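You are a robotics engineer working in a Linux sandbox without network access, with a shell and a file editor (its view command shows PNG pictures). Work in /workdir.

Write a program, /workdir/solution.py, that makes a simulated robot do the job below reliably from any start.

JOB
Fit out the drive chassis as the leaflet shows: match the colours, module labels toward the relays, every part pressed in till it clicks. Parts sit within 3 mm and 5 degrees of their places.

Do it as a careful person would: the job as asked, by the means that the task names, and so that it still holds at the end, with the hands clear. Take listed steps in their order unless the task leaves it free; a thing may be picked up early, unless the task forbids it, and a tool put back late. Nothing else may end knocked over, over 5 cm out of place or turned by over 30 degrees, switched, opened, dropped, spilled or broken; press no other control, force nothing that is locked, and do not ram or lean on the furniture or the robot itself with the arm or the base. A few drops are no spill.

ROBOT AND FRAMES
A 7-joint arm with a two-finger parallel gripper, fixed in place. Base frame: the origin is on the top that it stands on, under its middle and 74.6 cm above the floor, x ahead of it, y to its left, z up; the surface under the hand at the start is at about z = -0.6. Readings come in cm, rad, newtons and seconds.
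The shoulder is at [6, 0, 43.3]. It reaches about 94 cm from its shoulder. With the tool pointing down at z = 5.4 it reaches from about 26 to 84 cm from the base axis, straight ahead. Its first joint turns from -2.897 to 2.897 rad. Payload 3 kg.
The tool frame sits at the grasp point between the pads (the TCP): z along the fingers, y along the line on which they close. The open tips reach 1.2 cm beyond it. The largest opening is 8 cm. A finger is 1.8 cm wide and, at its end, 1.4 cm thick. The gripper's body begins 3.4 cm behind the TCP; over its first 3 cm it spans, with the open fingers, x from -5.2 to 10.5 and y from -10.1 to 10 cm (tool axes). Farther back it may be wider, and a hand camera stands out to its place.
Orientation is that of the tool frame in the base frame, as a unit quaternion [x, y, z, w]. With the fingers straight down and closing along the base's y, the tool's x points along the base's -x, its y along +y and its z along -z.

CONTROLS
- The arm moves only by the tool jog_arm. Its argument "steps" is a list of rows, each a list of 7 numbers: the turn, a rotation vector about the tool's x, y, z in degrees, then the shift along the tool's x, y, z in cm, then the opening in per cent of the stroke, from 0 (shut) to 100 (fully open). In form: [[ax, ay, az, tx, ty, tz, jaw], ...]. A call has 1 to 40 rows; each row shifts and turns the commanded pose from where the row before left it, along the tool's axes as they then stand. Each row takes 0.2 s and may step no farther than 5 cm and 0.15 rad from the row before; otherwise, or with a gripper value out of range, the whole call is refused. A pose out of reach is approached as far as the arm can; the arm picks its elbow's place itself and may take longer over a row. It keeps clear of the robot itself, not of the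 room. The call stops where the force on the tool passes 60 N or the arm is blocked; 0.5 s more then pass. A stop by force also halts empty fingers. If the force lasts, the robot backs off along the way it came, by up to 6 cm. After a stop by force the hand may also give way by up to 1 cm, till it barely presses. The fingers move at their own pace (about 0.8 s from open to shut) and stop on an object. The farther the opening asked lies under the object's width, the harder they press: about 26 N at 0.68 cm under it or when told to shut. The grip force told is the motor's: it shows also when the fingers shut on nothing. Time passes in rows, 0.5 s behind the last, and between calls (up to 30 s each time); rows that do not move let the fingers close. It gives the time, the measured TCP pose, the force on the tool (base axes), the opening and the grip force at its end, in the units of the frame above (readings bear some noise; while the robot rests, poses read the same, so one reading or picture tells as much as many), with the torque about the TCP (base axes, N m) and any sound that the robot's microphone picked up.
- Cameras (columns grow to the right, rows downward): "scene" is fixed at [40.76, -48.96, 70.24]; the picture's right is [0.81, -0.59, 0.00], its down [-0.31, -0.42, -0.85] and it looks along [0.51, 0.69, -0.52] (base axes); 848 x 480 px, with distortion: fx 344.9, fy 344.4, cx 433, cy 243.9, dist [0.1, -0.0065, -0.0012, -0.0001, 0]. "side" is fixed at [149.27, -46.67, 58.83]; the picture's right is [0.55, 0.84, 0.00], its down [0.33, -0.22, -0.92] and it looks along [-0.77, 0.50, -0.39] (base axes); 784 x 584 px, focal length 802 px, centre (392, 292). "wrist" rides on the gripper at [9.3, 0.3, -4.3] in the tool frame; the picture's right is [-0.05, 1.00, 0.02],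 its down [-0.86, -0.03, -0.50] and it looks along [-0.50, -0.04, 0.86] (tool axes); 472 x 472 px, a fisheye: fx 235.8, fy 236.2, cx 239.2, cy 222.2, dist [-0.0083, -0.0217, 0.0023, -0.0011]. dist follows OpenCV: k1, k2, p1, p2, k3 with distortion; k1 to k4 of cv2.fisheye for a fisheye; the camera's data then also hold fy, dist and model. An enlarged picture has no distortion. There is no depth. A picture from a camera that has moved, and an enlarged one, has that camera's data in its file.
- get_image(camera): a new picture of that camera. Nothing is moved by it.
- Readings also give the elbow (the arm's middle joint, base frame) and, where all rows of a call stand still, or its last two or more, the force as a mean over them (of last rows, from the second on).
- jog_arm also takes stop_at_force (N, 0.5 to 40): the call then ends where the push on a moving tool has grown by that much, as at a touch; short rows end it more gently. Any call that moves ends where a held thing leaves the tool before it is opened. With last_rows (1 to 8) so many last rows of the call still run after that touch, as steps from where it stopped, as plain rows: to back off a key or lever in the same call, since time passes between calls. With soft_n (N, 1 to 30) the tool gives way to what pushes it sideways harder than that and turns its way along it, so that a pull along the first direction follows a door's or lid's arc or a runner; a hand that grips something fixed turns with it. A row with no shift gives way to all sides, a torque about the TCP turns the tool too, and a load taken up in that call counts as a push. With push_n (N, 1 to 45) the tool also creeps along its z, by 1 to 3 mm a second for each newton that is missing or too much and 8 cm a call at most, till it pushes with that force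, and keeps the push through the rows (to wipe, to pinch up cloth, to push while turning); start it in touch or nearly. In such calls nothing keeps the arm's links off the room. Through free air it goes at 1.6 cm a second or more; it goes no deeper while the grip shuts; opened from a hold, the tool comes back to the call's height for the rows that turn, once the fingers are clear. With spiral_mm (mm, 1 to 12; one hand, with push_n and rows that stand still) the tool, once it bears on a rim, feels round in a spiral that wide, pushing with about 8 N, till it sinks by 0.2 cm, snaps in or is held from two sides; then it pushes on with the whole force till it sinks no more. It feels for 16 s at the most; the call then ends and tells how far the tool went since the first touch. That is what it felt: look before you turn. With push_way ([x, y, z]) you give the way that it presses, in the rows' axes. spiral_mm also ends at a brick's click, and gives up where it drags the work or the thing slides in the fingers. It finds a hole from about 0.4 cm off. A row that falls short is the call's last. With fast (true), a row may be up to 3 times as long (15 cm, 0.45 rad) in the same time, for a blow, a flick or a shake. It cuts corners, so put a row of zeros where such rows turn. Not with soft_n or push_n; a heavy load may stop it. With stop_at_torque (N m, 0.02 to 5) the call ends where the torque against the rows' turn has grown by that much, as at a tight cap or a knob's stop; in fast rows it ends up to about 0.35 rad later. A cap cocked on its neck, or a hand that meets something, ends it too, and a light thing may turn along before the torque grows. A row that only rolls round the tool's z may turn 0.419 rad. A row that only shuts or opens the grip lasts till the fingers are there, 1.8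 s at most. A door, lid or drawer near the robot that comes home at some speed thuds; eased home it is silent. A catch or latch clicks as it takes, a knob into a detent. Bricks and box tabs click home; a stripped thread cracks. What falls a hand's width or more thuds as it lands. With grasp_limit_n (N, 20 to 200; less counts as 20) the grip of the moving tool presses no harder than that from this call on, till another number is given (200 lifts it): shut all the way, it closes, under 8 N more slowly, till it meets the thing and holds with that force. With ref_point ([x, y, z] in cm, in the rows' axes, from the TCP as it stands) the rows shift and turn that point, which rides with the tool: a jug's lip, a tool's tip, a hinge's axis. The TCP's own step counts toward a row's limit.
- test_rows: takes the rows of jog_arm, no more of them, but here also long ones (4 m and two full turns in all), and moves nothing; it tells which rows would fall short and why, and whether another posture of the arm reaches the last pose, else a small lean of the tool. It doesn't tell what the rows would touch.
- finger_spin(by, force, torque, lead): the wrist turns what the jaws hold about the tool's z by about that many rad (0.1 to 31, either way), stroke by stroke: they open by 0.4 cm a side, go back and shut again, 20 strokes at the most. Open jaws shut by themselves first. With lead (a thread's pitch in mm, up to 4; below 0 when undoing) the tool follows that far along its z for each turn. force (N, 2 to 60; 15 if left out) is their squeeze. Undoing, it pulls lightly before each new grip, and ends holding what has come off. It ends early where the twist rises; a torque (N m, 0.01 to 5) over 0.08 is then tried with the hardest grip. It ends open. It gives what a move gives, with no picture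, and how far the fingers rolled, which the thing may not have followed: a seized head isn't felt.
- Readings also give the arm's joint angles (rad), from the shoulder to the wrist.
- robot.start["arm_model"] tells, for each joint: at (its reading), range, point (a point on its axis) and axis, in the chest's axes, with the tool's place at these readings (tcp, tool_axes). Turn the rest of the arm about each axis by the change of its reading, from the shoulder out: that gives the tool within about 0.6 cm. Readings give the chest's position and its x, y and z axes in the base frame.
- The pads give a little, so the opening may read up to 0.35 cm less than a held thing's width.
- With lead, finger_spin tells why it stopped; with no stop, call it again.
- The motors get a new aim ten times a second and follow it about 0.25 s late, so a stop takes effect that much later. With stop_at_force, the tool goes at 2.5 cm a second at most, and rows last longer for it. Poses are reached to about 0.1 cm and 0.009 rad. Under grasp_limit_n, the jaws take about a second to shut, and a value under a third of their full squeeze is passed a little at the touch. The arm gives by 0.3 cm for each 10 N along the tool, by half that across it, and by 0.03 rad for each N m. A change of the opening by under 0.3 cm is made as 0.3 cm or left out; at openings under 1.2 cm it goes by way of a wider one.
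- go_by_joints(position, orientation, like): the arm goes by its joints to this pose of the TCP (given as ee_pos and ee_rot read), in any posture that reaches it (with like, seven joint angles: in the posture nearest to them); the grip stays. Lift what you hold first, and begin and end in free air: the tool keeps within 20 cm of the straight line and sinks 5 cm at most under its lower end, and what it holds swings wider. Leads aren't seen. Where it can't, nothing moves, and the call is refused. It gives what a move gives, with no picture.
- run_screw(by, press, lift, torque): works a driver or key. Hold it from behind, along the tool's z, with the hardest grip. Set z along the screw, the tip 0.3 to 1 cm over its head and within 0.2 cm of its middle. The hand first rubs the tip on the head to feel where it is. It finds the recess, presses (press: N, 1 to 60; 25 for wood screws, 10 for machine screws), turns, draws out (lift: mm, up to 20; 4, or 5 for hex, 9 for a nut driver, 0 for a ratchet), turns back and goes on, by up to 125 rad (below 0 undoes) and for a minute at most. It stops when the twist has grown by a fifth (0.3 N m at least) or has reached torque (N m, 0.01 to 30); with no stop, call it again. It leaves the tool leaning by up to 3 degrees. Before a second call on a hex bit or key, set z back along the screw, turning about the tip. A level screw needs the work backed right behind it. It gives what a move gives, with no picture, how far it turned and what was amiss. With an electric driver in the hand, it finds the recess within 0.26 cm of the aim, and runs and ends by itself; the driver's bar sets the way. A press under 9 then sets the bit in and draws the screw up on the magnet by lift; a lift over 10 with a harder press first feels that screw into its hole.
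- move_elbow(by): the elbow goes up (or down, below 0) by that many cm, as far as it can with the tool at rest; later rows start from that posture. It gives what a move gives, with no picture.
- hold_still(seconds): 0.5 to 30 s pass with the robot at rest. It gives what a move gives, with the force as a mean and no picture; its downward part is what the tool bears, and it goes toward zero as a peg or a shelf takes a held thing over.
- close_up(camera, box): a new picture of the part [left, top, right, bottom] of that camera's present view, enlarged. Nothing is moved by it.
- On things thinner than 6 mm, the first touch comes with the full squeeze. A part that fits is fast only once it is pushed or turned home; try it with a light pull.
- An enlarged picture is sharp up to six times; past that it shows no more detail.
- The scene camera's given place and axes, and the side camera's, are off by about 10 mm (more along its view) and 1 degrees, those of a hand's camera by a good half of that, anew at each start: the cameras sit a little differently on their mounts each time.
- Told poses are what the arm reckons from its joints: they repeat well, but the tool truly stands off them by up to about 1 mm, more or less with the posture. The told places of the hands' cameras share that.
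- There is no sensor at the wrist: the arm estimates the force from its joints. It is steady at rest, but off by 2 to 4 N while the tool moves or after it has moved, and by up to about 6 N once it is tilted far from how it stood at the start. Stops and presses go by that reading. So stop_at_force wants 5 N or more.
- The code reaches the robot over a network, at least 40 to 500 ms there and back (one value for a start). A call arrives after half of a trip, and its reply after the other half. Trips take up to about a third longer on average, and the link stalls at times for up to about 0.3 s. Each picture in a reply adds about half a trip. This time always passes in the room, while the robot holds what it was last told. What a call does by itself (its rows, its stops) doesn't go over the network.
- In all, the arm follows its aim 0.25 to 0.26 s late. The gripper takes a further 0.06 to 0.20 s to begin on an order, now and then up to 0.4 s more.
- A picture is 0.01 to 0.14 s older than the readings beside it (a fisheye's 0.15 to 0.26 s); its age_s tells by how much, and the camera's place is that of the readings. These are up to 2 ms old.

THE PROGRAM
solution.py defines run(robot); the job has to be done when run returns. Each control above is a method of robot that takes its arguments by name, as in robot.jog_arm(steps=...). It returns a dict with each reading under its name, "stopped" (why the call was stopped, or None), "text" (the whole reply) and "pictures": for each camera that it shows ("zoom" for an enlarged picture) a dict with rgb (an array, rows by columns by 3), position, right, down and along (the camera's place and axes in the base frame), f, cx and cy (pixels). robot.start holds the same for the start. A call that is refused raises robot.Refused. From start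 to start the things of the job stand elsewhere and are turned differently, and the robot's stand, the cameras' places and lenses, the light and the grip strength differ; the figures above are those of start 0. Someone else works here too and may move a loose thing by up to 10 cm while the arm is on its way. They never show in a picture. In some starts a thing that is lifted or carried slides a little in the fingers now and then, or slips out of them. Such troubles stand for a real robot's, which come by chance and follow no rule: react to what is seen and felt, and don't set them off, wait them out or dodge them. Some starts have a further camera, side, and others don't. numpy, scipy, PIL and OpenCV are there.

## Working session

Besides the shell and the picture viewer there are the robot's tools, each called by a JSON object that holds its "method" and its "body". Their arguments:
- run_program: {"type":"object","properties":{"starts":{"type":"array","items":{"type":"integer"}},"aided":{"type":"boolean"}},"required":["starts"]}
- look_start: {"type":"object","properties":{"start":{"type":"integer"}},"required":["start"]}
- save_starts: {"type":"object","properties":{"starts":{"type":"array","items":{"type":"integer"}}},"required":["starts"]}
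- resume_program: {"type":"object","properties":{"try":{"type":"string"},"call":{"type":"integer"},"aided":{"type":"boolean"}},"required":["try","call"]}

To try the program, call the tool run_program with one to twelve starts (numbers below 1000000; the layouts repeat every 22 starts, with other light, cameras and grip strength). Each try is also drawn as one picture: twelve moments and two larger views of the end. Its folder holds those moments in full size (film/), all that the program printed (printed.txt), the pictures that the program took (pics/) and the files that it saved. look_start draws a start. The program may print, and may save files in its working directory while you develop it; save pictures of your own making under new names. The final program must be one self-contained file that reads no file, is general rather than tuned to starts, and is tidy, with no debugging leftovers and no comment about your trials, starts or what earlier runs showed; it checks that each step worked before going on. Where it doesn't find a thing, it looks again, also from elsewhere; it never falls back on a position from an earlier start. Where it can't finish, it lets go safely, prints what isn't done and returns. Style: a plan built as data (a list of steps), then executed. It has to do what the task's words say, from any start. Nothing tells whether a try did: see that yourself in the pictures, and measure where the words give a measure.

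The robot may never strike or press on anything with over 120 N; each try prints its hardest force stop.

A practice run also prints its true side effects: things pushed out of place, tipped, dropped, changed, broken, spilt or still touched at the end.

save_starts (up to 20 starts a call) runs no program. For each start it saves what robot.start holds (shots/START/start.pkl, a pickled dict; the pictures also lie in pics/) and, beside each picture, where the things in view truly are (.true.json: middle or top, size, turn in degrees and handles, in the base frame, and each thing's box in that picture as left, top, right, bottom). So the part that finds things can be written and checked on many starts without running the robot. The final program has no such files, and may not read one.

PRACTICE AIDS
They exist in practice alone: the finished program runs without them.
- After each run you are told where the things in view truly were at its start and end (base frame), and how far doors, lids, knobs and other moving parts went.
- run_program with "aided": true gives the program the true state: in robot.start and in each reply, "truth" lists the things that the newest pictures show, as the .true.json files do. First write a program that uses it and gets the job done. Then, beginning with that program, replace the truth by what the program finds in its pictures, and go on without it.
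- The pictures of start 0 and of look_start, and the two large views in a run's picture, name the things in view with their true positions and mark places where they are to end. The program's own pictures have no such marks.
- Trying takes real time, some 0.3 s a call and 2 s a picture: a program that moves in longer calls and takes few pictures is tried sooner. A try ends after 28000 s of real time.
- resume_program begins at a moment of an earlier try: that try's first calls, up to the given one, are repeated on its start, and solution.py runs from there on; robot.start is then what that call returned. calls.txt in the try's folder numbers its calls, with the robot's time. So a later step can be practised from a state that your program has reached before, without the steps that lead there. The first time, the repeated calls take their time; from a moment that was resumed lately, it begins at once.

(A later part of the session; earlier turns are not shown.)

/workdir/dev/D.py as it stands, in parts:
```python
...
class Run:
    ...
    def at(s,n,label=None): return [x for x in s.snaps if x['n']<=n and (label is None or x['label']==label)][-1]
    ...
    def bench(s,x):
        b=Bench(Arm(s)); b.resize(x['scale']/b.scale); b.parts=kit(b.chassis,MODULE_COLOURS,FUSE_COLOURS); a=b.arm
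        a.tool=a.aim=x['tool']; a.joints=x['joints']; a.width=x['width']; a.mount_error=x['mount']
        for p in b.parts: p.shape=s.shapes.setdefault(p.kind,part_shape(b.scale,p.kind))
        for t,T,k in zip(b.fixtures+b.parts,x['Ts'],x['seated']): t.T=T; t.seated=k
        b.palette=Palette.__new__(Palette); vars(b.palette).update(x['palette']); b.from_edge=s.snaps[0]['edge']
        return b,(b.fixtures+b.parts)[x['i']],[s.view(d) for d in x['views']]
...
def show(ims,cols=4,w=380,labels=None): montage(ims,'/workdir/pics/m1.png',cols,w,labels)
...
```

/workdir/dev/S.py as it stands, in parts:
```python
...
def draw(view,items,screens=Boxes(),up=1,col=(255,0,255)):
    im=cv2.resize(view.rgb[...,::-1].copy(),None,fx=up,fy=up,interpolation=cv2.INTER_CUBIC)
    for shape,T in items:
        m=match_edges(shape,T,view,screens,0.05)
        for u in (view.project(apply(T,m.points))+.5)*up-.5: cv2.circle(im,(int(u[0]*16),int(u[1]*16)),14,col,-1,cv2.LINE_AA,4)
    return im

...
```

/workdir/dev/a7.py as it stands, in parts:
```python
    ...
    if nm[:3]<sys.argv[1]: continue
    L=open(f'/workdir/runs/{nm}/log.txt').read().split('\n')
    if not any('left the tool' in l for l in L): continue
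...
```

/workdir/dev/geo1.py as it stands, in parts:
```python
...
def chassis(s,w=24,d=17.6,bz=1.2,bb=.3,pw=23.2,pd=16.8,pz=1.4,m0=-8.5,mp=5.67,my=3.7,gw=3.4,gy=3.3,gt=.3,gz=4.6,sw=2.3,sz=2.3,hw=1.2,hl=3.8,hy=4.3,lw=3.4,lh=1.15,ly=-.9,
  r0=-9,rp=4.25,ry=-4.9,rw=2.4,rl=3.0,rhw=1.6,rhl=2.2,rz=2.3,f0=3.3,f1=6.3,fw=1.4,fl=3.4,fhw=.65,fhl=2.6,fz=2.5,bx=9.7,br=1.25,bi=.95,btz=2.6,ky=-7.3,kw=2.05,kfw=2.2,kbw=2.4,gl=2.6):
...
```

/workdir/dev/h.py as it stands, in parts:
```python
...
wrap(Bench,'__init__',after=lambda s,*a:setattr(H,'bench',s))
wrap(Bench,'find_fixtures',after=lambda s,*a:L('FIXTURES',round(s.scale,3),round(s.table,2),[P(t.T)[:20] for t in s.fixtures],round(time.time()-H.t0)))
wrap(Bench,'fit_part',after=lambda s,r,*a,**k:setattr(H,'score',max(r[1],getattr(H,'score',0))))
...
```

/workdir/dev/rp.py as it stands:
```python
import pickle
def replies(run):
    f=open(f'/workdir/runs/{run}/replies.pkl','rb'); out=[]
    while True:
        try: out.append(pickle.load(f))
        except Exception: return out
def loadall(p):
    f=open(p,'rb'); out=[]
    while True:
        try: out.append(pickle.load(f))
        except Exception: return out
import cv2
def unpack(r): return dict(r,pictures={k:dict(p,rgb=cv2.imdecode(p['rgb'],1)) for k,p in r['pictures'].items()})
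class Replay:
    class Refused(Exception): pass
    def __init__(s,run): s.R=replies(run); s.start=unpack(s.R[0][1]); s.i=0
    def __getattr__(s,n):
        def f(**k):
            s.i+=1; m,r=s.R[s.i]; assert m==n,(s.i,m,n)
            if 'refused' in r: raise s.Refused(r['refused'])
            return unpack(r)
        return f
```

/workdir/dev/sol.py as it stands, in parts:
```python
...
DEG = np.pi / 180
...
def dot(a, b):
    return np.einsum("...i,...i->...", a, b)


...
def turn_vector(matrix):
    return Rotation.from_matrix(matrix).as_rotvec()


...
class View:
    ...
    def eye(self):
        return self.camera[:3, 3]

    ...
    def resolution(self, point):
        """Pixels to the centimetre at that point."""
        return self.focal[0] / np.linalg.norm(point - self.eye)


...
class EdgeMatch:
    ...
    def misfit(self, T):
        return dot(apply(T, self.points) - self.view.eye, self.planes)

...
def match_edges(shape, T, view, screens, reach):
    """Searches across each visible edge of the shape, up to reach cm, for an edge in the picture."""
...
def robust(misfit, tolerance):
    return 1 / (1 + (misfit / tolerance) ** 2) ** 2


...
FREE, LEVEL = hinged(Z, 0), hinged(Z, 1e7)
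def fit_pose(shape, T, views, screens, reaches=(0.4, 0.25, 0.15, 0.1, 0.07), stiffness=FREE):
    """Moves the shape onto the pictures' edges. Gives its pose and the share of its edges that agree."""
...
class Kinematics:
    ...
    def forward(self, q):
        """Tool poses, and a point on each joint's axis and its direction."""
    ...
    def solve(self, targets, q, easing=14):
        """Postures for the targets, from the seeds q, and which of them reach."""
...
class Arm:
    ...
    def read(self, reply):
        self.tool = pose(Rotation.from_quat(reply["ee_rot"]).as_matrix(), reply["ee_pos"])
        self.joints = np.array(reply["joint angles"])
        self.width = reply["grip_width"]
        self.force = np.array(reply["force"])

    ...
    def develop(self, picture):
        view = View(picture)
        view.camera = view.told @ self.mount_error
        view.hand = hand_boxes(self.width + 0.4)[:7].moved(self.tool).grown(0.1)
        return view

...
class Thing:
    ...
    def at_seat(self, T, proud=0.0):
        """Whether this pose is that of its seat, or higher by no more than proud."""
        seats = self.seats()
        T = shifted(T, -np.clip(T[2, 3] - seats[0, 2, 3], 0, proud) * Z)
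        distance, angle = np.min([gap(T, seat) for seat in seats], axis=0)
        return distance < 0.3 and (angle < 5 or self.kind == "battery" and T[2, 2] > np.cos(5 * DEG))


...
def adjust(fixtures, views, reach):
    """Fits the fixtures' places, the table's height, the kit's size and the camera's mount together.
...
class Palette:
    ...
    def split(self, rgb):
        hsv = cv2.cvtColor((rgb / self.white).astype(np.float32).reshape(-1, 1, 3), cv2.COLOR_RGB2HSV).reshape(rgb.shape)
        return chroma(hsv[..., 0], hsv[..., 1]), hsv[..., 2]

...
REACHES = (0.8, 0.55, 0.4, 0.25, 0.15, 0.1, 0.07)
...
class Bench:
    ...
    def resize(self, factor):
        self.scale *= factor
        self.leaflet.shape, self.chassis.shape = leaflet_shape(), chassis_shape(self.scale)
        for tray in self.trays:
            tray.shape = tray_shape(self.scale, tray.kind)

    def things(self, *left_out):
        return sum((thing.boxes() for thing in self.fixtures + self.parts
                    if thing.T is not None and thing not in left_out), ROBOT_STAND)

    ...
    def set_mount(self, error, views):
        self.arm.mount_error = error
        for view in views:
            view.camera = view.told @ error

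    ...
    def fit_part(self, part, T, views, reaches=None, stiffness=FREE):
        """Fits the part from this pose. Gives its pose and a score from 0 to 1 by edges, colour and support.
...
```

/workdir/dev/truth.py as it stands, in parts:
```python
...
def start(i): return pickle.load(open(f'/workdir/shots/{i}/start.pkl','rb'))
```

```bash
cd /workdir/dev; export OMP_NUM_THREADS=1 OPENBLAS_NUM_THREADS=1; for r in /workdir/runs/020_start*; do echo ${r: -3} $(grep "refit chassis" $r/log.txt | awk '{print $4}' | tr '\n' ' ' | sed 's/0\././g'); done; W=150 ./lg 020_start167 1478 1556 | grep -v "jog 1 \|jog 2 \|hol" | cut -c1-110
cat > t13.py <<'E'
from D import *
r=Run('020_start167'); ims=[]
for n in (1523,1581):
    b,p,vs=r.bench(r.at(n,'refit'))
    for v in vs:
        ims.append(draw(v,[(p.shape,p.T)],b.things(p))); print(n,v.n,fit_pose(p.shape,p.T,[v],b.things(p),REACHES[4:],LEVEL)[1])
show(ims,3,460)
E
python3 t13.py
```

```text
164 .94 .88 .88 .87 .91 .89 .93 .91 .86 .85 .84 .86 .81 .79 .79 .78 .77 .76 .91 .89 .8
165 .87 .86 .96 .95 .88 .86 .92 .93 .87 .86 .9 .84 .91 .9 .76 .75 .77 .76 .77 .91 .91 .77
166 .93 .88 .96 .96 .91 .92 .91 .9 .92 .9 .91 .9 .86 .86 .81 .79 .82 .82 .92 .94 .85
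167 .83 .81 .82 .8 .84 .83 .84 .84 .64 .92 .89 .89 .89 .87 .79 .8 .8 .81 .78 .86 .73 .62 .65
168 .96 .97 .98 .97 .9 .89 .89 .85 .86 .91 .94 .94 .89 .9 .78 .79 .78 .78 .88 .84 .88
169 .95 .94 .95 .94 .92 .93 .85 .86 .88 .86 .84 .83 .84 .82 .8 .79 .78 .76 .86 .86 .82
170 .88 .83 .92 .92 .9 .9 .83 .79 .84 .85 .92 .92 .88 .83 .79 .78 .8 .79 .88 .82 .78
171 .87 .85 .91 .89 .86 .86 .87 .87 .85 .83 .84 .81 .82 .81 .79 .75 .79 .79 .83 .74 .83
172 .83 .82 .89 .88 .82 .81 .89 .91 .8 .81 .93 .91 .89 .85 .77 .75 .77 .78 .86 .8 .79
173 .85 .82 .91 .91 .86 .84 .86 .85 .82 .85 .89 .86 .77 .83 .81 .83 .78 .8 .82
174 .84 .87 .85 .85 .93 .95 .91 .89 .89 .95 .93 .87 .84 .86 .8 .85 .77 .89 .91 .9 .81
175 .93 .93 .96 .95 .92 .9 .88 .89 .86 .87 .81 .82 .82 .81 .77 .79 .74 .76 .91 .85 .84
[1478] . jog 6 [44.83 39.14 12.92] F [1. 2. 0.] w 1.56 23 
[1479] . go_ 0 [55.52 14.73 12.6 ] F [-1. 1. 0.] w 1.56 23 
[1481] measure 0.88 d[ 0.01 0.02 -0.01] r[0.6 0. 0.1] [55.47 14.67 11.04] up[0.01 0. 1. ]
[1482] refit chassis 0.86 d[ 0.05 0.1 -0.08] r[-0. -0. 0.]
[1483] . jog 13 15 [55.6 14.78 6.46] F [ 1. 1. -0.] w 1.56 24 
[1484] measure 0.9 d[-0.01 0.03 -0.02] r[0.5 0. 0.1] [55.5 14.75 4.93] up[0. 0. 1.]
[1485] refit chassis 0.73 d[-0.02 0.02 0.05] r[-0. 0. -0.1]
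[1486] . jog 4 [55.62 14.78 5.79] F [-0. -0. -1.] w 1.56 23 
[1488] . jog 17 7 [55.67 14.84 4.89] F [0. 1. 0.] w 1.56 23 stopped in row 9: touch
[1510] . jog 6 [55.61 15. 3.4 ] F [1. 3. 4.] w 1.56 49 
[1510] push True True peak 45.2 left -0.65
[1512] . jog 5 [55.42 14.94 5.24] F [-0. 2. -1.] w 2.37 0 
[1513] . jog 5 [55.43 14.93 10.77] F [-0. 3. 3.] w 2.37 0 
[1515] . go_ 0 [58.55 8.42 16.12] F [1. 2. 2.] w 2.37 0 
[1518] . go_ 0 [60.05 2.55 15.61] F [-0. 3. 0.] w 2.37 0 
[1521] . go_ 0 [48.96 10.76 15.65] F [0. 2. 2.] w 2.37 0 
[1523] SETBACK the chassis isn't where it was
battery: the chassis isn't where it was
[1525] . jog 6 [49. 10.73 17.61] F [1. 3. 1.] w 2.37 0 
[1526] . jog 3 [48.98 10.71 20.61] F [-1. 2. 0.] w 2.37 0 
[1527] . go_ 0 [57.89 19.7 14.41] F [-0. 1. 1.] w 2.37 0 
[1530] . go_ 0 [47.83 22.29 13.87] F [ 1. -0. 2.] w 2.37 0 
[1532] INSPECT battery [55.49 14.75 2.52] 0.86 [55.57 14.87 2.53] up[-0.01 -0.07 1. ]
[1534] . go_ 0 [55.59 14.87 10.94] F [-1. 2. 1.] w 0.0 38 
[1536] sight 0.83 d[-0.02 0.01 0.01] r[-0. -0. 1.4]
[1537] . jog 8 12 [55.61 14.93 7.27] F [-2. 4. 1.] w 0.0 38 
[1538] sight 0.84 d[0. 0.02 0.04] r[-0. -0. 2.5]
[1540] . jog 19 7 [55.63 14.94 5.33] F [-1. 4. 1.] w 0.0 38 stopped in row 18: touch
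[1554] . jog 6 [55.53 14.73 5.26] F [-2. 3. 6.] w 0.0 38 
[1554] push False False peak 49.5 left 0.33
[1555] . jog 6 [55.54 14.72 7.08] F [2. 4. 1.] w 0.0 38 
[1556] . jog 3 [55.43 14.7 10.58] F [ 2. 3. -2.] w 0.0 37 
1523 1517 0.7338187141605634
1523 1520 0.43912659112789526
1523 1523 0.7373370468163984
1581 1575 0.755014272110422
1581 1578 0.8339162607935775
1581 1581 0.702924585976985
```

View /workdir/pics/m1.png

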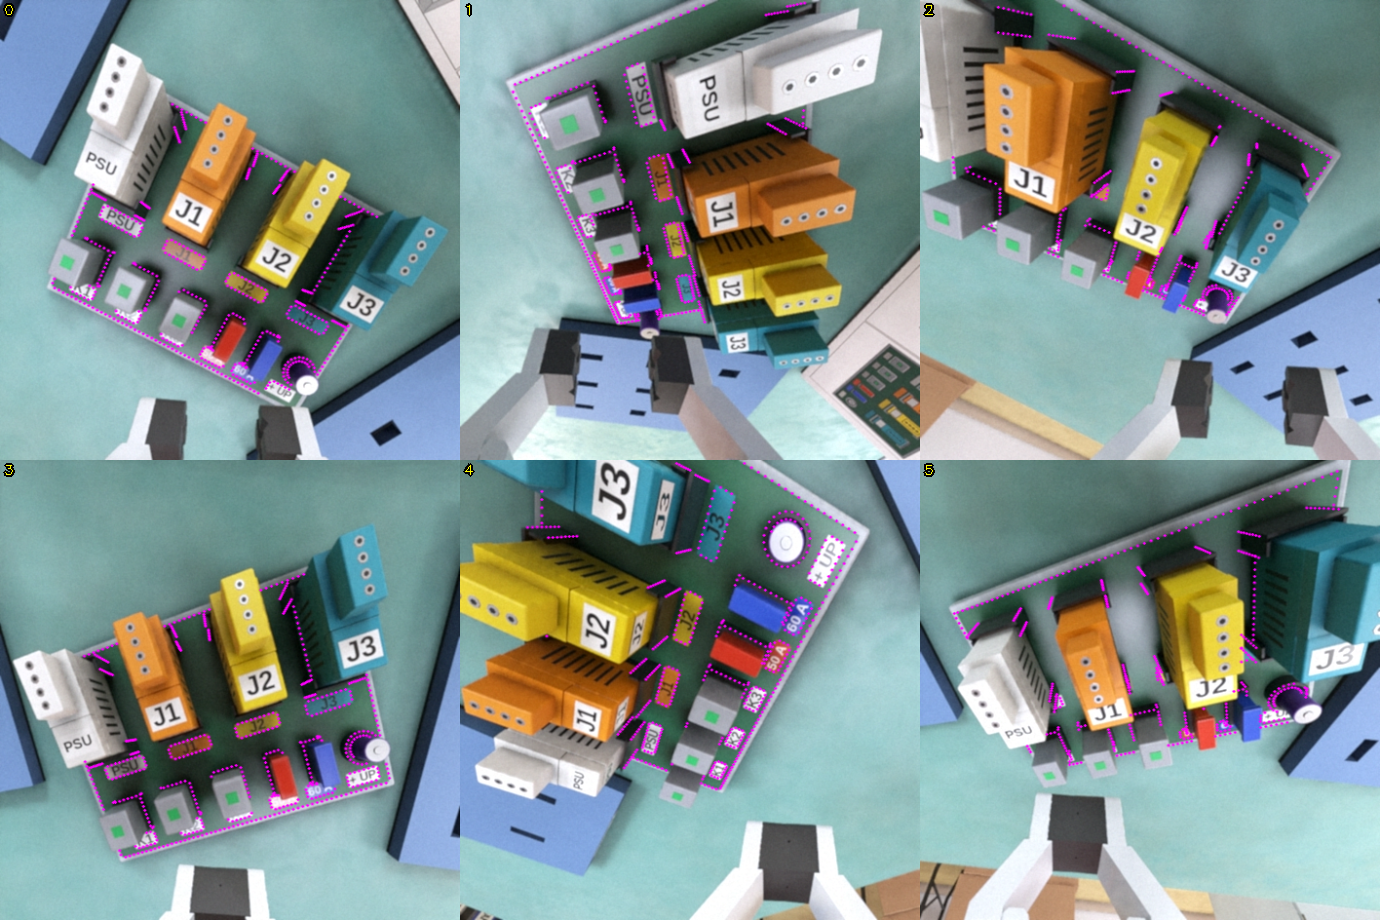

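```bash
cd /workdir/dev; export OMP_NUM_THREADS=1 OPENBLAS_NUM_THREADS=1; sed -n '/^def adjust/,/^$/p;/^class Thing/,/^# ---/p' sol.py | head -90
cat > t13.py <<'E'
from D import *
r=Run('020_start167'); ims=[]
for n in (1523,1566,1581):
    b,p,vs=r.bench(r.at(n,'refit'))
    for v in vs:
        T,s=fit_pose(p.shape,p.T,[v],b.things(p),REACHES[2:],LEVEL); T2,s2=fit_pose(p.shape,T,[v],b.things(p),REACHES[2:],FREE)
        print(n,v.n,round(s,2),(T-p.T)[:3,3].round(2),'free',round(s2,2),(turn_vector(T2[:3,:3]@p.T[:3,:3].T)/DEG).round(1),np.round(r.R[v.n-1][1]['joint angles'],1))
print(r.R[1520][1]['pictures']['zoom'].keys(), b.arm.mount_error[:3,3], turn_vector(b.arm.mount_error[:3,:3])/DEG,b.scale,b.table)
b,p,vs=r.bench(r.at(1581,'refit'))
for q in b.parts:
    T,s=b.fit_part(q,q.T,vs); T2,s2=b.fit_part(q,q.T,vs,None,LEVEL); print(q.name,round(s,2),round(s2,2),q.at_seat(T),[round(b.fit_part(q,q.T,[v],REACHES[3:],LEVEL)[1],2).item() for v in vs])
E
python3 t13.py
```

```text
class Thing:
    """A fixture, or a part with the thing that takes it and its place in that, at full size."""
    name: str
    kind: str
    colour: str = ""
    holder: "Thing" = None
    place: tuple = ()
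    shape: Shape = None
    T: np.ndarray = None
    seated: bool = False

    def boxes(self):
        return self.shape.solids.moved(self.T)

    def poses_in(self, holder, place):
        """The part upright at this place of the holder, each way round that looks the same."""
        step = {"module": 360, "battery": 30}.get(self.kind, 180)
        return holder.T @ pose(with_up(Z, range(0, 360, step)), self.shape.scale * np.array(place))

    def seats(self):
        return self.poses_in(self.holder, self.place)

    def at_seat(self, T, proud=0.0):
        """Whether this pose is that of its seat, or higher by no more than proud."""
        seats = self.seats()
        T = shifted(T, -np.clip(T[2, 3] - seats[0, 2, 3], 0, proud) * Z)
        distance, angle = np.min([gap(T, seat) for seat in seats], axis=0)
        return distance < 0.3 and (angle < 5 or self.kind == "battery" and T[2, 2] > np.cos(5 * DEG))


def triangulate(views):
    """The correction of the camera's mount that makes the rays to matched features meet, and where they meet."""
    sift, features, pairs = cv2.SIFT_create(500), [], []
    for view in views:
        points, descriptors = sift.detectAndCompute(cv2.cvtColor(view.rgb, cv2.COLOR_RGB2GRAY), None)
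        if len(points) > 5:
            features.append((view.told, view.rays(cv2.KeyPoint_convert(points) - 0.25) @ view.camera[:3, :3], descriptors))
    for (A, a, first), (B, b, second) in itertools.combinations(features, 2):
        if 5 < gap(A, B)[0] < 45:
            pairs += [((A, B), (a[m.queryIdx], b[m.trainIdx]))
                      for m, rival in cv2.BFMatcher().knnMatch(first, second, k=2) if m.distance < 0.7 * rival.distance]
    if len(pairs) < 30:
        raise Setback("the pictures have too little in common")
    cameras, rays = map(np.array, zip(*pairs))

    def meeting(step, chosen):
        C = cameras[chosen] @ nudged(np.eye(4), step)
        a, b = dot(C[..., :3, :3], rays[chosen][:, :, None]).transpose(1, 0, 2)
        across, baseline = np.cross(a, b), C[:, 1, :3, 3] - C[:, 0, :3, 3]
        depth = dot(np.cross(baseline, b), across) / (dot(across, across) + 1e-12)
        return dot(unit(across), baseline), C[:, 0, :3, 3] + depth[:, None] * a

    step = np.zeros(6)
    for limit in (3, 1.2, 0.5, 0.25):
        chosen = np.abs(meeting(step, slice(None))[0]) < limit
        step = least_squares(lambda s: np.r_[np.arctan(meeting(s, chosen)[0] * 4 / limit), 100 * s[:3], 4 * s[3:]], step).x
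    return nudged(np.eye(4), step), meeting(step, chosen)[1]


def locate_leaflet(points, table=-0.5):
    """Rough poses of the leaflet, from the features that lie on a plane with its slope."""
    points = points[(points[:, 2] > 3) & (points[:, 2] < 26)] - (table + LEAFLET_FACE[2, 3]) * Z
    if len(points) < 10:
        raise Setback("the leaflet isn't in the pictures")
    turns = turn(np.outer(np.arange(360) * DEG, Z))
    depths = turns @ LEAFLET_FACE[:3, 2] @ points.T
    tried = depths[:, ::len(points) // 30 + 1]
    on_face = np.abs(depths[:, None] - tried[:, :, None]) < 0.35
    best = np.unravel_index(on_face.sum(2).argmax(), tried.shape)
    axes = turns[best[0]]
    middle = np.percentile(points[on_face[best]] @ axes[:, 0], (3, 97)).mean()
    return [pose(axes, axes @ (middle + aside, tried[best] / LEAFLET_FACE[1, 2], table)) for aside in np.arange(-9, 10, 1.5)]


def from_above(view, image, height, screens, backdrop=Boxes()):
    """The image laid on the map at this height, and how well each cell is seen: not behind screens or before a backdrop."""
    rays = np.dstack([MAP_CELLS, np.full(MAP_CELLS.shape[:2], height)]) - view.eye
    pixels = view.project(view.eye + rays)
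    seen = view.shows(pixels, 3)
    seen[seen] = (((screens + view.hand.grown(0.15)).first_hit(view.eye, rays[seen]) > 1)
                  & np.isinf(backdrop.first_hit(view.eye, rays[seen])))
    return sample(image, pixels), seen * unit(-rays)[..., 2].clip(0) ** 2


def doubled_edges(image):
    """A colour image's edges as complex numbers of twice their angle and of a length under one."""
    doubled = ((np.gradient(image, axis=0) - 1j * np.gradient(image, axis=1)) ** 2).sum(2)
    return doubled / (np.abs(doubled) + 150)


1523 1517 0.73 [-0.03 -0.05 -0.05] free 0.74 [-0.3 -0.   0. ] [ 0.3  0.6 -0.   2.  -0.3  1.  -0.4]
1523 1520 0.77 [-0.17 -0.05 -0.03] free 0.77 [-0.6 -0.2  0. ] [ 0.1  0.5 -0.   2.2  0.   0.4 -1.6]
1523 1523 0.74 [-0.04  0.07 -0.05] free 0.75 [-0.4  0.2  0. ] [ 0.2  0.3  0.   2.6 -0.   0.3 -0.6]
1566 1560 0.74 [-0.02 -0.08 -0.07] free 0.74 [-0.2  0.2  0.1] [ 0.1  0.6  0.   1.8 -0.   1.1  0. ]
1566 1563 0.74 [-0.12  0.06 -0.12] free 0.73 [-0.2  0.3  0.1] [-0.   0.4  0.   2.5 -0.   0.3 -0.1]
1566 1566 0.84 [-0.01 -0.08  0.02] free 0.84 [ 0.   0.4 -0. ] [ 0.2  0.5 -0.   2.1  0.   0.5  0.9]
1581 1575 0.76 [-0.01 -0.01 -0.03] free 0.76 [-0.2  0.2  0. ] [ 0.1  0.6  0.   1.8 -0.   1.1  0. ]
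1581 1578 0.84 [ 0.   -0.    0.07] free 0.83 [ 0.   0.4 -0. ] [ 0.2  0.5 -0.   2.1  0.   0.5  0.9]
1581 1581 0.74 [-0.1   0.17 -0.1 ] free 0.72 [-0.2  0.3  0. ] [-0.1  0.4  0.   2.5 -0.   0.3 -0.1]
dict_keys(['position', 'right', 'down', 'along', 'f', 'cx', 'cy', 'age_s', 'rgb']) [-0.262  0.535 -0.097] [ 0.108  0.097 -0.334] 0.9919861846386063 -0.6940018927141737
white module 0.73 0.74 False [0.92, 0.75, 0.9]
orange module 0.73 0.72 True [0.88, 0.95, 0.92]
yellow module 0.8 0.8 True [0.84, 0.94, 0.72]
teal module 0.66 0.66 True [0.83, 0.69, 0.9]
white plug 0.66 0.67 True [0.68, 0.84, 0.82]
orange plug 0.62 0.66 True [0.91, 0.79, 0.62]
yellow plug 0.65 0.63 True [0.83, 0.81, 0.89]
teal plug 0.73 0.73 True [0.82, 0.67, 0.92]
relay K1 0.67 0.71 True [0.71, 0.89, 0.73]
relay K2 0.72 0.7 True [0.97, 0.97, 0.84]
relay K3 0.67 0.63 True [0.97, 0.83, 0.74]
red fuse 0.64 0.66 True [0.84, 0.95, 0.88]
blue fuse 0.62 0.61 True [0.74, 0.96, 0.76]
battery 0.56 0.59 False [0.52, 0.78, 0.69]
```

```bash
cd /workdir/dev; python3 - <<'E'
import re,glob,numpy as np
for r in sorted(glob.glob('/workdir/runs/018_*')+glob.glob('/workdir/runs/020_*')):
    t=open(r+'/log.txt').read()
    M=re.findall(r'INSPECT .*?\] ([\d.]+) (None|\[)',t)
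    a=sorted(float(s) for s,k in M if k=='['); b=sorted((float(s) for s,k in M if k=='None'),reverse=True)
    print(r[-3:],'found',len(a),a[:3],'median',a[len(a)//2],'none',len(b),b[:4])
E
sed -n '/^def adjust/,/^# ---/p' sol.py | head -50; grep -n "def adjust" -A40 src/50*.py | head -0
```

```text
143 found 26 [0.86, 0.86, 0.87] median 0.94 none 4 [0.55, 0.5, 0.49, 0.05]
144 found 21 [0.86, 0.86, 0.86] median 0.91 none 7 [0.66, 0.27, 0.25, 0.24]
145 found 19 [0.87, 0.87, 0.87] median 0.91 none 2 [0.55, 0.5]
149 found 27 [0.81, 0.87, 0.88] median 0.95 none 5 [0.35, 0.34, 0.34, 0.23]
151 found 34 [0.84, 0.86, 0.88] median 0.93 none 13 [0.5, 0.42, 0.4, 0.26]
153 found 20 [0.85, 0.87, 0.87] median 0.93 none 3 [0.42, 0.3, 0.26]
154 found 22 [0.85, 0.86, 0.87] median 0.92 none 7 [0.44, 0.22, 0.18, 0.17]
155 found 15 [0.85, 0.88, 0.88] median 0.96 none 3 [0.2, 0.2, 0.16]
159 found 14 [0.87, 0.87, 0.9] median 0.96 none 6 [0.46, 0.46, 0.43, 0.43]
160 found 18 [0.86, 0.86, 0.87] median 0.93 none 5 [0.49, 0.43, 0.26, 0.24]
161 found 18 [0.88, 0.88, 0.88] median 0.93 none 3 [0.27, 0.24, 0.21]
163 found 22 [0.84, 0.85, 0.85] median 0.9 none 3 [0.45, 0.25, 0.24]
164 found 18 [0.8, 0.87, 0.89] median 0.95 none 0 []
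165 found 20 [0.83, 0.85, 0.85] median 0.92 none 4 [0.44, 0.28, 0.27, 0.25]
166 found 21 [0.85, 0.85, 0.85] median 0.91 none 5 [0.46, 0.35, 0.3, 0.24]
167 found 27 [0.75, 0.76, 0.8] median 0.88 none 17 [0.83, 0.82, 0.82, 0.75]
168 found 17 [0.87, 0.87, 0.89] median 0.95 none 2 [0.22, 0.22]
169 found 19 [0.83, 0.86, 0.87] median 0.93 none 4 [0.46, 0.45, 0.44, 0.11]
170 found 19 [0.87, 0.88, 0.88] median 0.92 none 5 [0.47, 0.45, 0.41, 0.29]
171 found 20 [0.86, 0.89, 0.89] median 0.94 none 4 [0.37, 0.29, 0.28, 0.0]
172 found 17 [0.83, 0.85, 0.85] median 0.93 none 0 []
173 found 21 [0.85, 0.85, 0.86] median 0.89 none 69 [0.46, 0.45, 0.41, 0.39]
174 found 17 [0.87, 0.89, 0.89] median 0.96 none 6 [0.4, 0.39, 0.39, 0.39]
175 found 38 [0.86, 0.86, 0.86] median 0.88 none 4 [0.43, 0.42, 0.3, 0.16]
def adjust(fixtures, views, reach):
    """Fits the fixtures' places, the table's height, the kit's size and the camera's mount together.

    Moves the fixtures; gives the factor on the kit's size and the change of the mount.
    """
    stiffness = np.r_[[3e3] * 3, [1.0] * 3, 1.0, 1.0, [1.0] * 3 * len(fixtures)]
    blocks = []
    for (i, thing), view in itertools.product(enumerate(fixtures), views):
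        screens = sum((other.boxes() for other in fixtures if other is not thing), ROBOT_STAND)
        match = match_edges(thing.shape, thing.T, view, screens, reach)
        arms, n, axes = match.points @ thing.T[:3, :3].T, match.planes, view.camera[:3, :3]
        J = np.zeros((len(n), len(stiffness)))
        J[:, :8] = np.c_[np.cross(n, arms + thing.T[:3, 3] - view.eye) @ axes, -n @ axes,
                         dot(arms, n) * (thing.kind != "leaflet"), n[:, 2]]
        J[:, 8 + 3 * i:11 + 3 * i] = np.c_[np.cross(arms, n)[:, 2], n[:, :2]]
        sharpness = min(1.0, view.resolution(thing.T[:3, 3]) / 18) ** 2 * (0.05 if thing.kind == "leaflet" else 1)
        blocks.append((J, match.misfit(thing.T), match.weight * match.strength * sharpness))
    J, misfit, trust = map(np.concatenate, zip(*blocks))
    step = np.zeros(len(stiffness))
    for _ in range(4):
        weighted = J.T * trust * robust(misfit + J @ step, 0.7 * reach)
        step = -np.linalg.solve(weighted @ J + np.diag(stiffness), weighted @ misfit)
    for thing, (yaw, x, y) in zip(fixtures, step[8:].reshape(-1, 3)):
        thing.T = nudged(thing.T, np.array([0, 0, yaw, x, y, step[7]]))
    return 1 + step[6], nudged(np.eye(4), step[:6])


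# ---------------------------------------------------------------- finding the parts
```

```bash
cd /workdir/dev; export OMP_NUM_THREADS=1 OPENBLAS_NUM_THREADS=1; grep "INSPECT.*0\.[678][0-9]* None" /workdir/runs/020_start167/log.txt
cat > t14.py <<'E'
from D import *
nm=sys.argv[1]; r=Run(nm)
x=r.snaps[0]; b,p,_=r.bench(x)
for q in b.parts: q.T=None
nf=int([l for l in open(f'/workdir/runs/{nm}/log.txt') if 'FIXTURES' in l][0].split(']')[0][1:])
def mk(n):
    rep=[q for _,q in r.R[:n] if 'ee_pos' in q][-1]; b.arm.read(rep); v=b.arm.develop(list(unpack(r.R[n][1])['pictures'].values())[0]); v.n=n; v.q=b.arm.joints; return v
views=[mk(n) for n in range(1,nf+1) if r.R[n][1].get('pictures')]
def report(vs):
    out=[]
    for v in vs:
        T,s=fit_pose(b.chassis.shape,b.chassis.T,[v],b.things(b.chassis),REACHES[2:],LEVEL); out.append((T-b.chassis.T)[:3,3])
        if len(sys.argv)>2: print(v.n,round(s,2),out[-1].round(2),(out[-1]@v.camera[:3,:3]).round(2),v.q.round(1))
    print(nm,'rms',np.sqrt((np.array(out)**2).mean(0)).round(3))
report(views[-8:])
if len(sys.argv)>2:
    for k in range(3):
        for reach in (0.3,0.2,0.15,0.15):
            f,c=adjust(b.fixtures,views,reach); b.resize(f); b.set_mount(b.arm.mount_error@c,views)
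        print(b.arm.mount_error[:3,3], turn_vector(b.arm.mount_error[:3,:3])/DEG,b.scale,b.table)
    report(views[-8:])
E
python3 t14.py 020_start167 v; for k in 164 173; do python3 t14.py 020_start$k; done
```

```text
[107] INSPECT orange plug [62.   41.    0.41] 0.75 None
[147] INSPECT blue fuse [44.5  28.5   2.31] 0.82 None
[168] INSPECT white module [ 48.   -30.5    0.75] 0.82 None
[220] INSPECT relay K3 [50.5  41.    0.41] 0.71 None
[1590] INSPECT white module [55.35 -5.03  4.08] 0.83 None
46 0.92 [-0.04 -0.01 -0.02] [0.01 0.03 0.04] [ 0.   0.3  0.1  2.5 -0.1  0.4 -3. ]
51 0.85 [-0.06  0.07 -0.08] [ 0.08 -0.08  0.03] [ 0.1  0.3 -0.   2.4  0.   0.5  0. ]
55 0.87 [ 0.03 -0.01 -0.03] [-0.04 -0.02  0.  ] [ 0.1  0.5  0.   1.9  0.   1.3 -1.5]
60 0.91 [ 0.01 -0.03 -0.08] [ 0.06 -0.01  0.06] [ 0.1  0.6 -0.1  1.8  0.   1.3  1.5]
63 0.83 [-0.02  0.05  0.06] [ 0.01  0.06 -0.05] [ 0.4  0.3 -0.   2.4 -1.5  0.5  0.9]
67 0.91 [-0.13 -0.01 -0.06] [-0.12 -0.01  0.06] [-0.4  0.6  0.   2.   0.8  1.   0.5]
71 0.91 [0.02 0.02 0.03] [-0.02 -0.01 -0.03] [ 0.4  0.4 -0.   2.4 -1.6  0.6 -0.5]
75 0.88 [0.01 0.01 0.06] [ 0.03  0.02 -0.05] [ 0.3  0.3 -0.1  2.5 -1.6  0.5 -2.2]
020_start167 rms [0.054 0.034 0.056]
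[-0.269  0.536 -0.094] [ 0.116  0.096 -0.298] 0.992008902265634 -0.7062130308941611
[-0.269  0.536 -0.094] [ 0.115  0.096 -0.295] 0.9920420941323479 -0.7067658489379001
[-0.269  0.536 -0.094] [ 0.115  0.096 -0.295] 0.992043136494814 -0.7067494336260165
46 0.92 [-0.04 -0.   -0.01] [0.   0.03 0.02] [ 0.   0.3  0.1  2.5 -0.1  0.4 -3. ]
51 0.86 [-0.05  0.07 -0.07] [ 0.08 -0.07  0.03] [ 0.1  0.3 -0.   2.4  0.   0.5  0. ]
55 0.87 [ 0.04 -0.01 -0.03] [-0.05 -0.02 -0.  ] [ 0.1  0.5  0.   1.9  0.   1.3 -1.5]
60 0.91 [ 0.02 -0.03 -0.07] [0.06 0.01 0.05] [ 0.1  0.6 -0.1  1.8  0.   1.3  1.5]
63 0.83 [-0.01  0.06  0.06] [-0.    0.07 -0.04] [ 0.4  0.3 -0.   2.4 -1.5  0.5  0.9]
67 0.91 [-0.12 -0.   -0.05] [-0.11 -0.01  0.05] [-0.4  0.6  0.   2.   0.8  1.   0.5]
71 0.91 [0.03 0.02 0.04] [-0.04 -0.01 -0.04] [ 0.4  0.4 -0.   2.4 -1.6  0.6 -0.5]
75 0.88 [0.02 0.02 0.07] [ 0.04  0.01 -0.06] [ 0.3  0.3 -0.1  2.5 -1.6  0.5 -2.2]
020_start167 rms [0.051 0.036 0.053]
020_start164 rms [0.01  0.012 0.023]
020_start173 rms [0.011 0.007 0.012]
```

```bash
cd /workdir/dev; export OMP_NUM_THREADS=1 OPENBLAS_NUM_THREADS=1
cat > t15.py <<'E'
exec(open('t14.py').read().split('def report')[0])
rows=[]
for (i,thing),view in itertools.product(enumerate(b.fixtures),views):
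    if i==0: continue
    m=match_edges(thing.shape,thing.T,view,b.things(thing),0.25)
    arms,n,axes=m.points@thing.T[:3,:3].T,m.planes,view.camera[:3,:3]; P=arms+thing.T[:3,3]
    J=np.zeros((len(n),20)); J[:,:8]=np.c_[np.cross(n,P-view.eye)@axes,-n@axes,dot(arms,n),n[:,2]]; J[:,8+3*i:11+3*i]=np.c_[np.cross(arms,n)[:,2],n[:,:2]]
    c=(P-view.eye)@axes; nc=n@axes; F=(nc[:,:2]*c[:,:2]).sum(1); r2=(c[:,:2]**2).sum(1)/c[:,2]**2
    _,pts,ax=b.arm.model.forward(view.q[None]); K=np.stack([-dot(np.cross(a,P-p),n) for p,a in zip(pts[0],ax[0])],1)
    w=m.weight*m.strength*min(1,view.resolution(thing.T[:3,3])/18)**2
    rows.append((J,np.c_[F,F*r2,nc[:,0]*c[:,0],nc[:,0]*c[:,2],nc[:,1]*c[:,2]],K,m.misfit(thing.T),w))
J,F,K,e,w=map(np.concatenate,zip(*rows))
for name,E in (('none',F[:,:0]),('f',F[:,:1]),('lens',F),('joints',K[:,1:6]),('both',np.c_[F,K[:,1:6]])):
    A=np.c_[J,E]; s=np.zeros(A.shape[1])
    for _ in range(12):
        W=A.T*w*robust(e+A@s,0.1); s=-np.linalg.solve(W@A+np.eye(len(s)),W@e)
    print(name,round(((np.abs(e+A@s)<0.04)*w).sum()/w.sum(),3),(1000*s[20:]).round(1),s[3:6].round(2))
print({k:v for k,v in r.start['pictures']['wrist'].items() if k in('f','fy','cx','cy','dist')},r.R[46][1]['pictures']['zoom']['age_s'])
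E
python3 t15.py 020_start167; python3 t15.py 020_start164
```

```text
none 0.513 [] [-0.01  0.01  0.  ]
f 0.514 [-4.4] [-0.01  0.01  0.09]
lens 0.529 [-4.6 -1.2  0.6  2.3  0.6] [-0.01  0.01  0.1 ]
joints 0.733 [-0.1 -0.8  1.2  4.7 -2.3] [-0.05 -0.15  0.14]
both 0.736 [-0.9  0.5  0.6  0.5 -0.1 -0.1 -0.8  1.2  4.7 -2.4] [-0.05 -0.15  0.15]
{'f': 248.5, 'cx': 232.9, 'cy': 246.4, 'fy': 248.9, 'dist': array([-0.011, -0.024,  0.002, -0.001])} 0.184
none 0.811 [] [-0.  0. -0.]
f 0.811 [-0.1] [-0. -0.  0.]
lens 0.813 [-0.6 -0.2  0.4  0.2 -0.4] [-0.    0.    0.01]
joints 0.83 [-1.1  0.6  0.9  0.6  0.1] [ 0. -0.  0.]
both 0.831 [-0.4 -0.3  0.2  0.  -0.  -1.2  0.6  0.9  0.6  0. ] [ 0.   -0.    0.01]
{'f': 239.4, 'cx': 235.7, 'cy': 232.5, 'fy': 239.9, 'dist': array([ 0.013, -0.02 ,  0.004, -0.001])} 0.173
```

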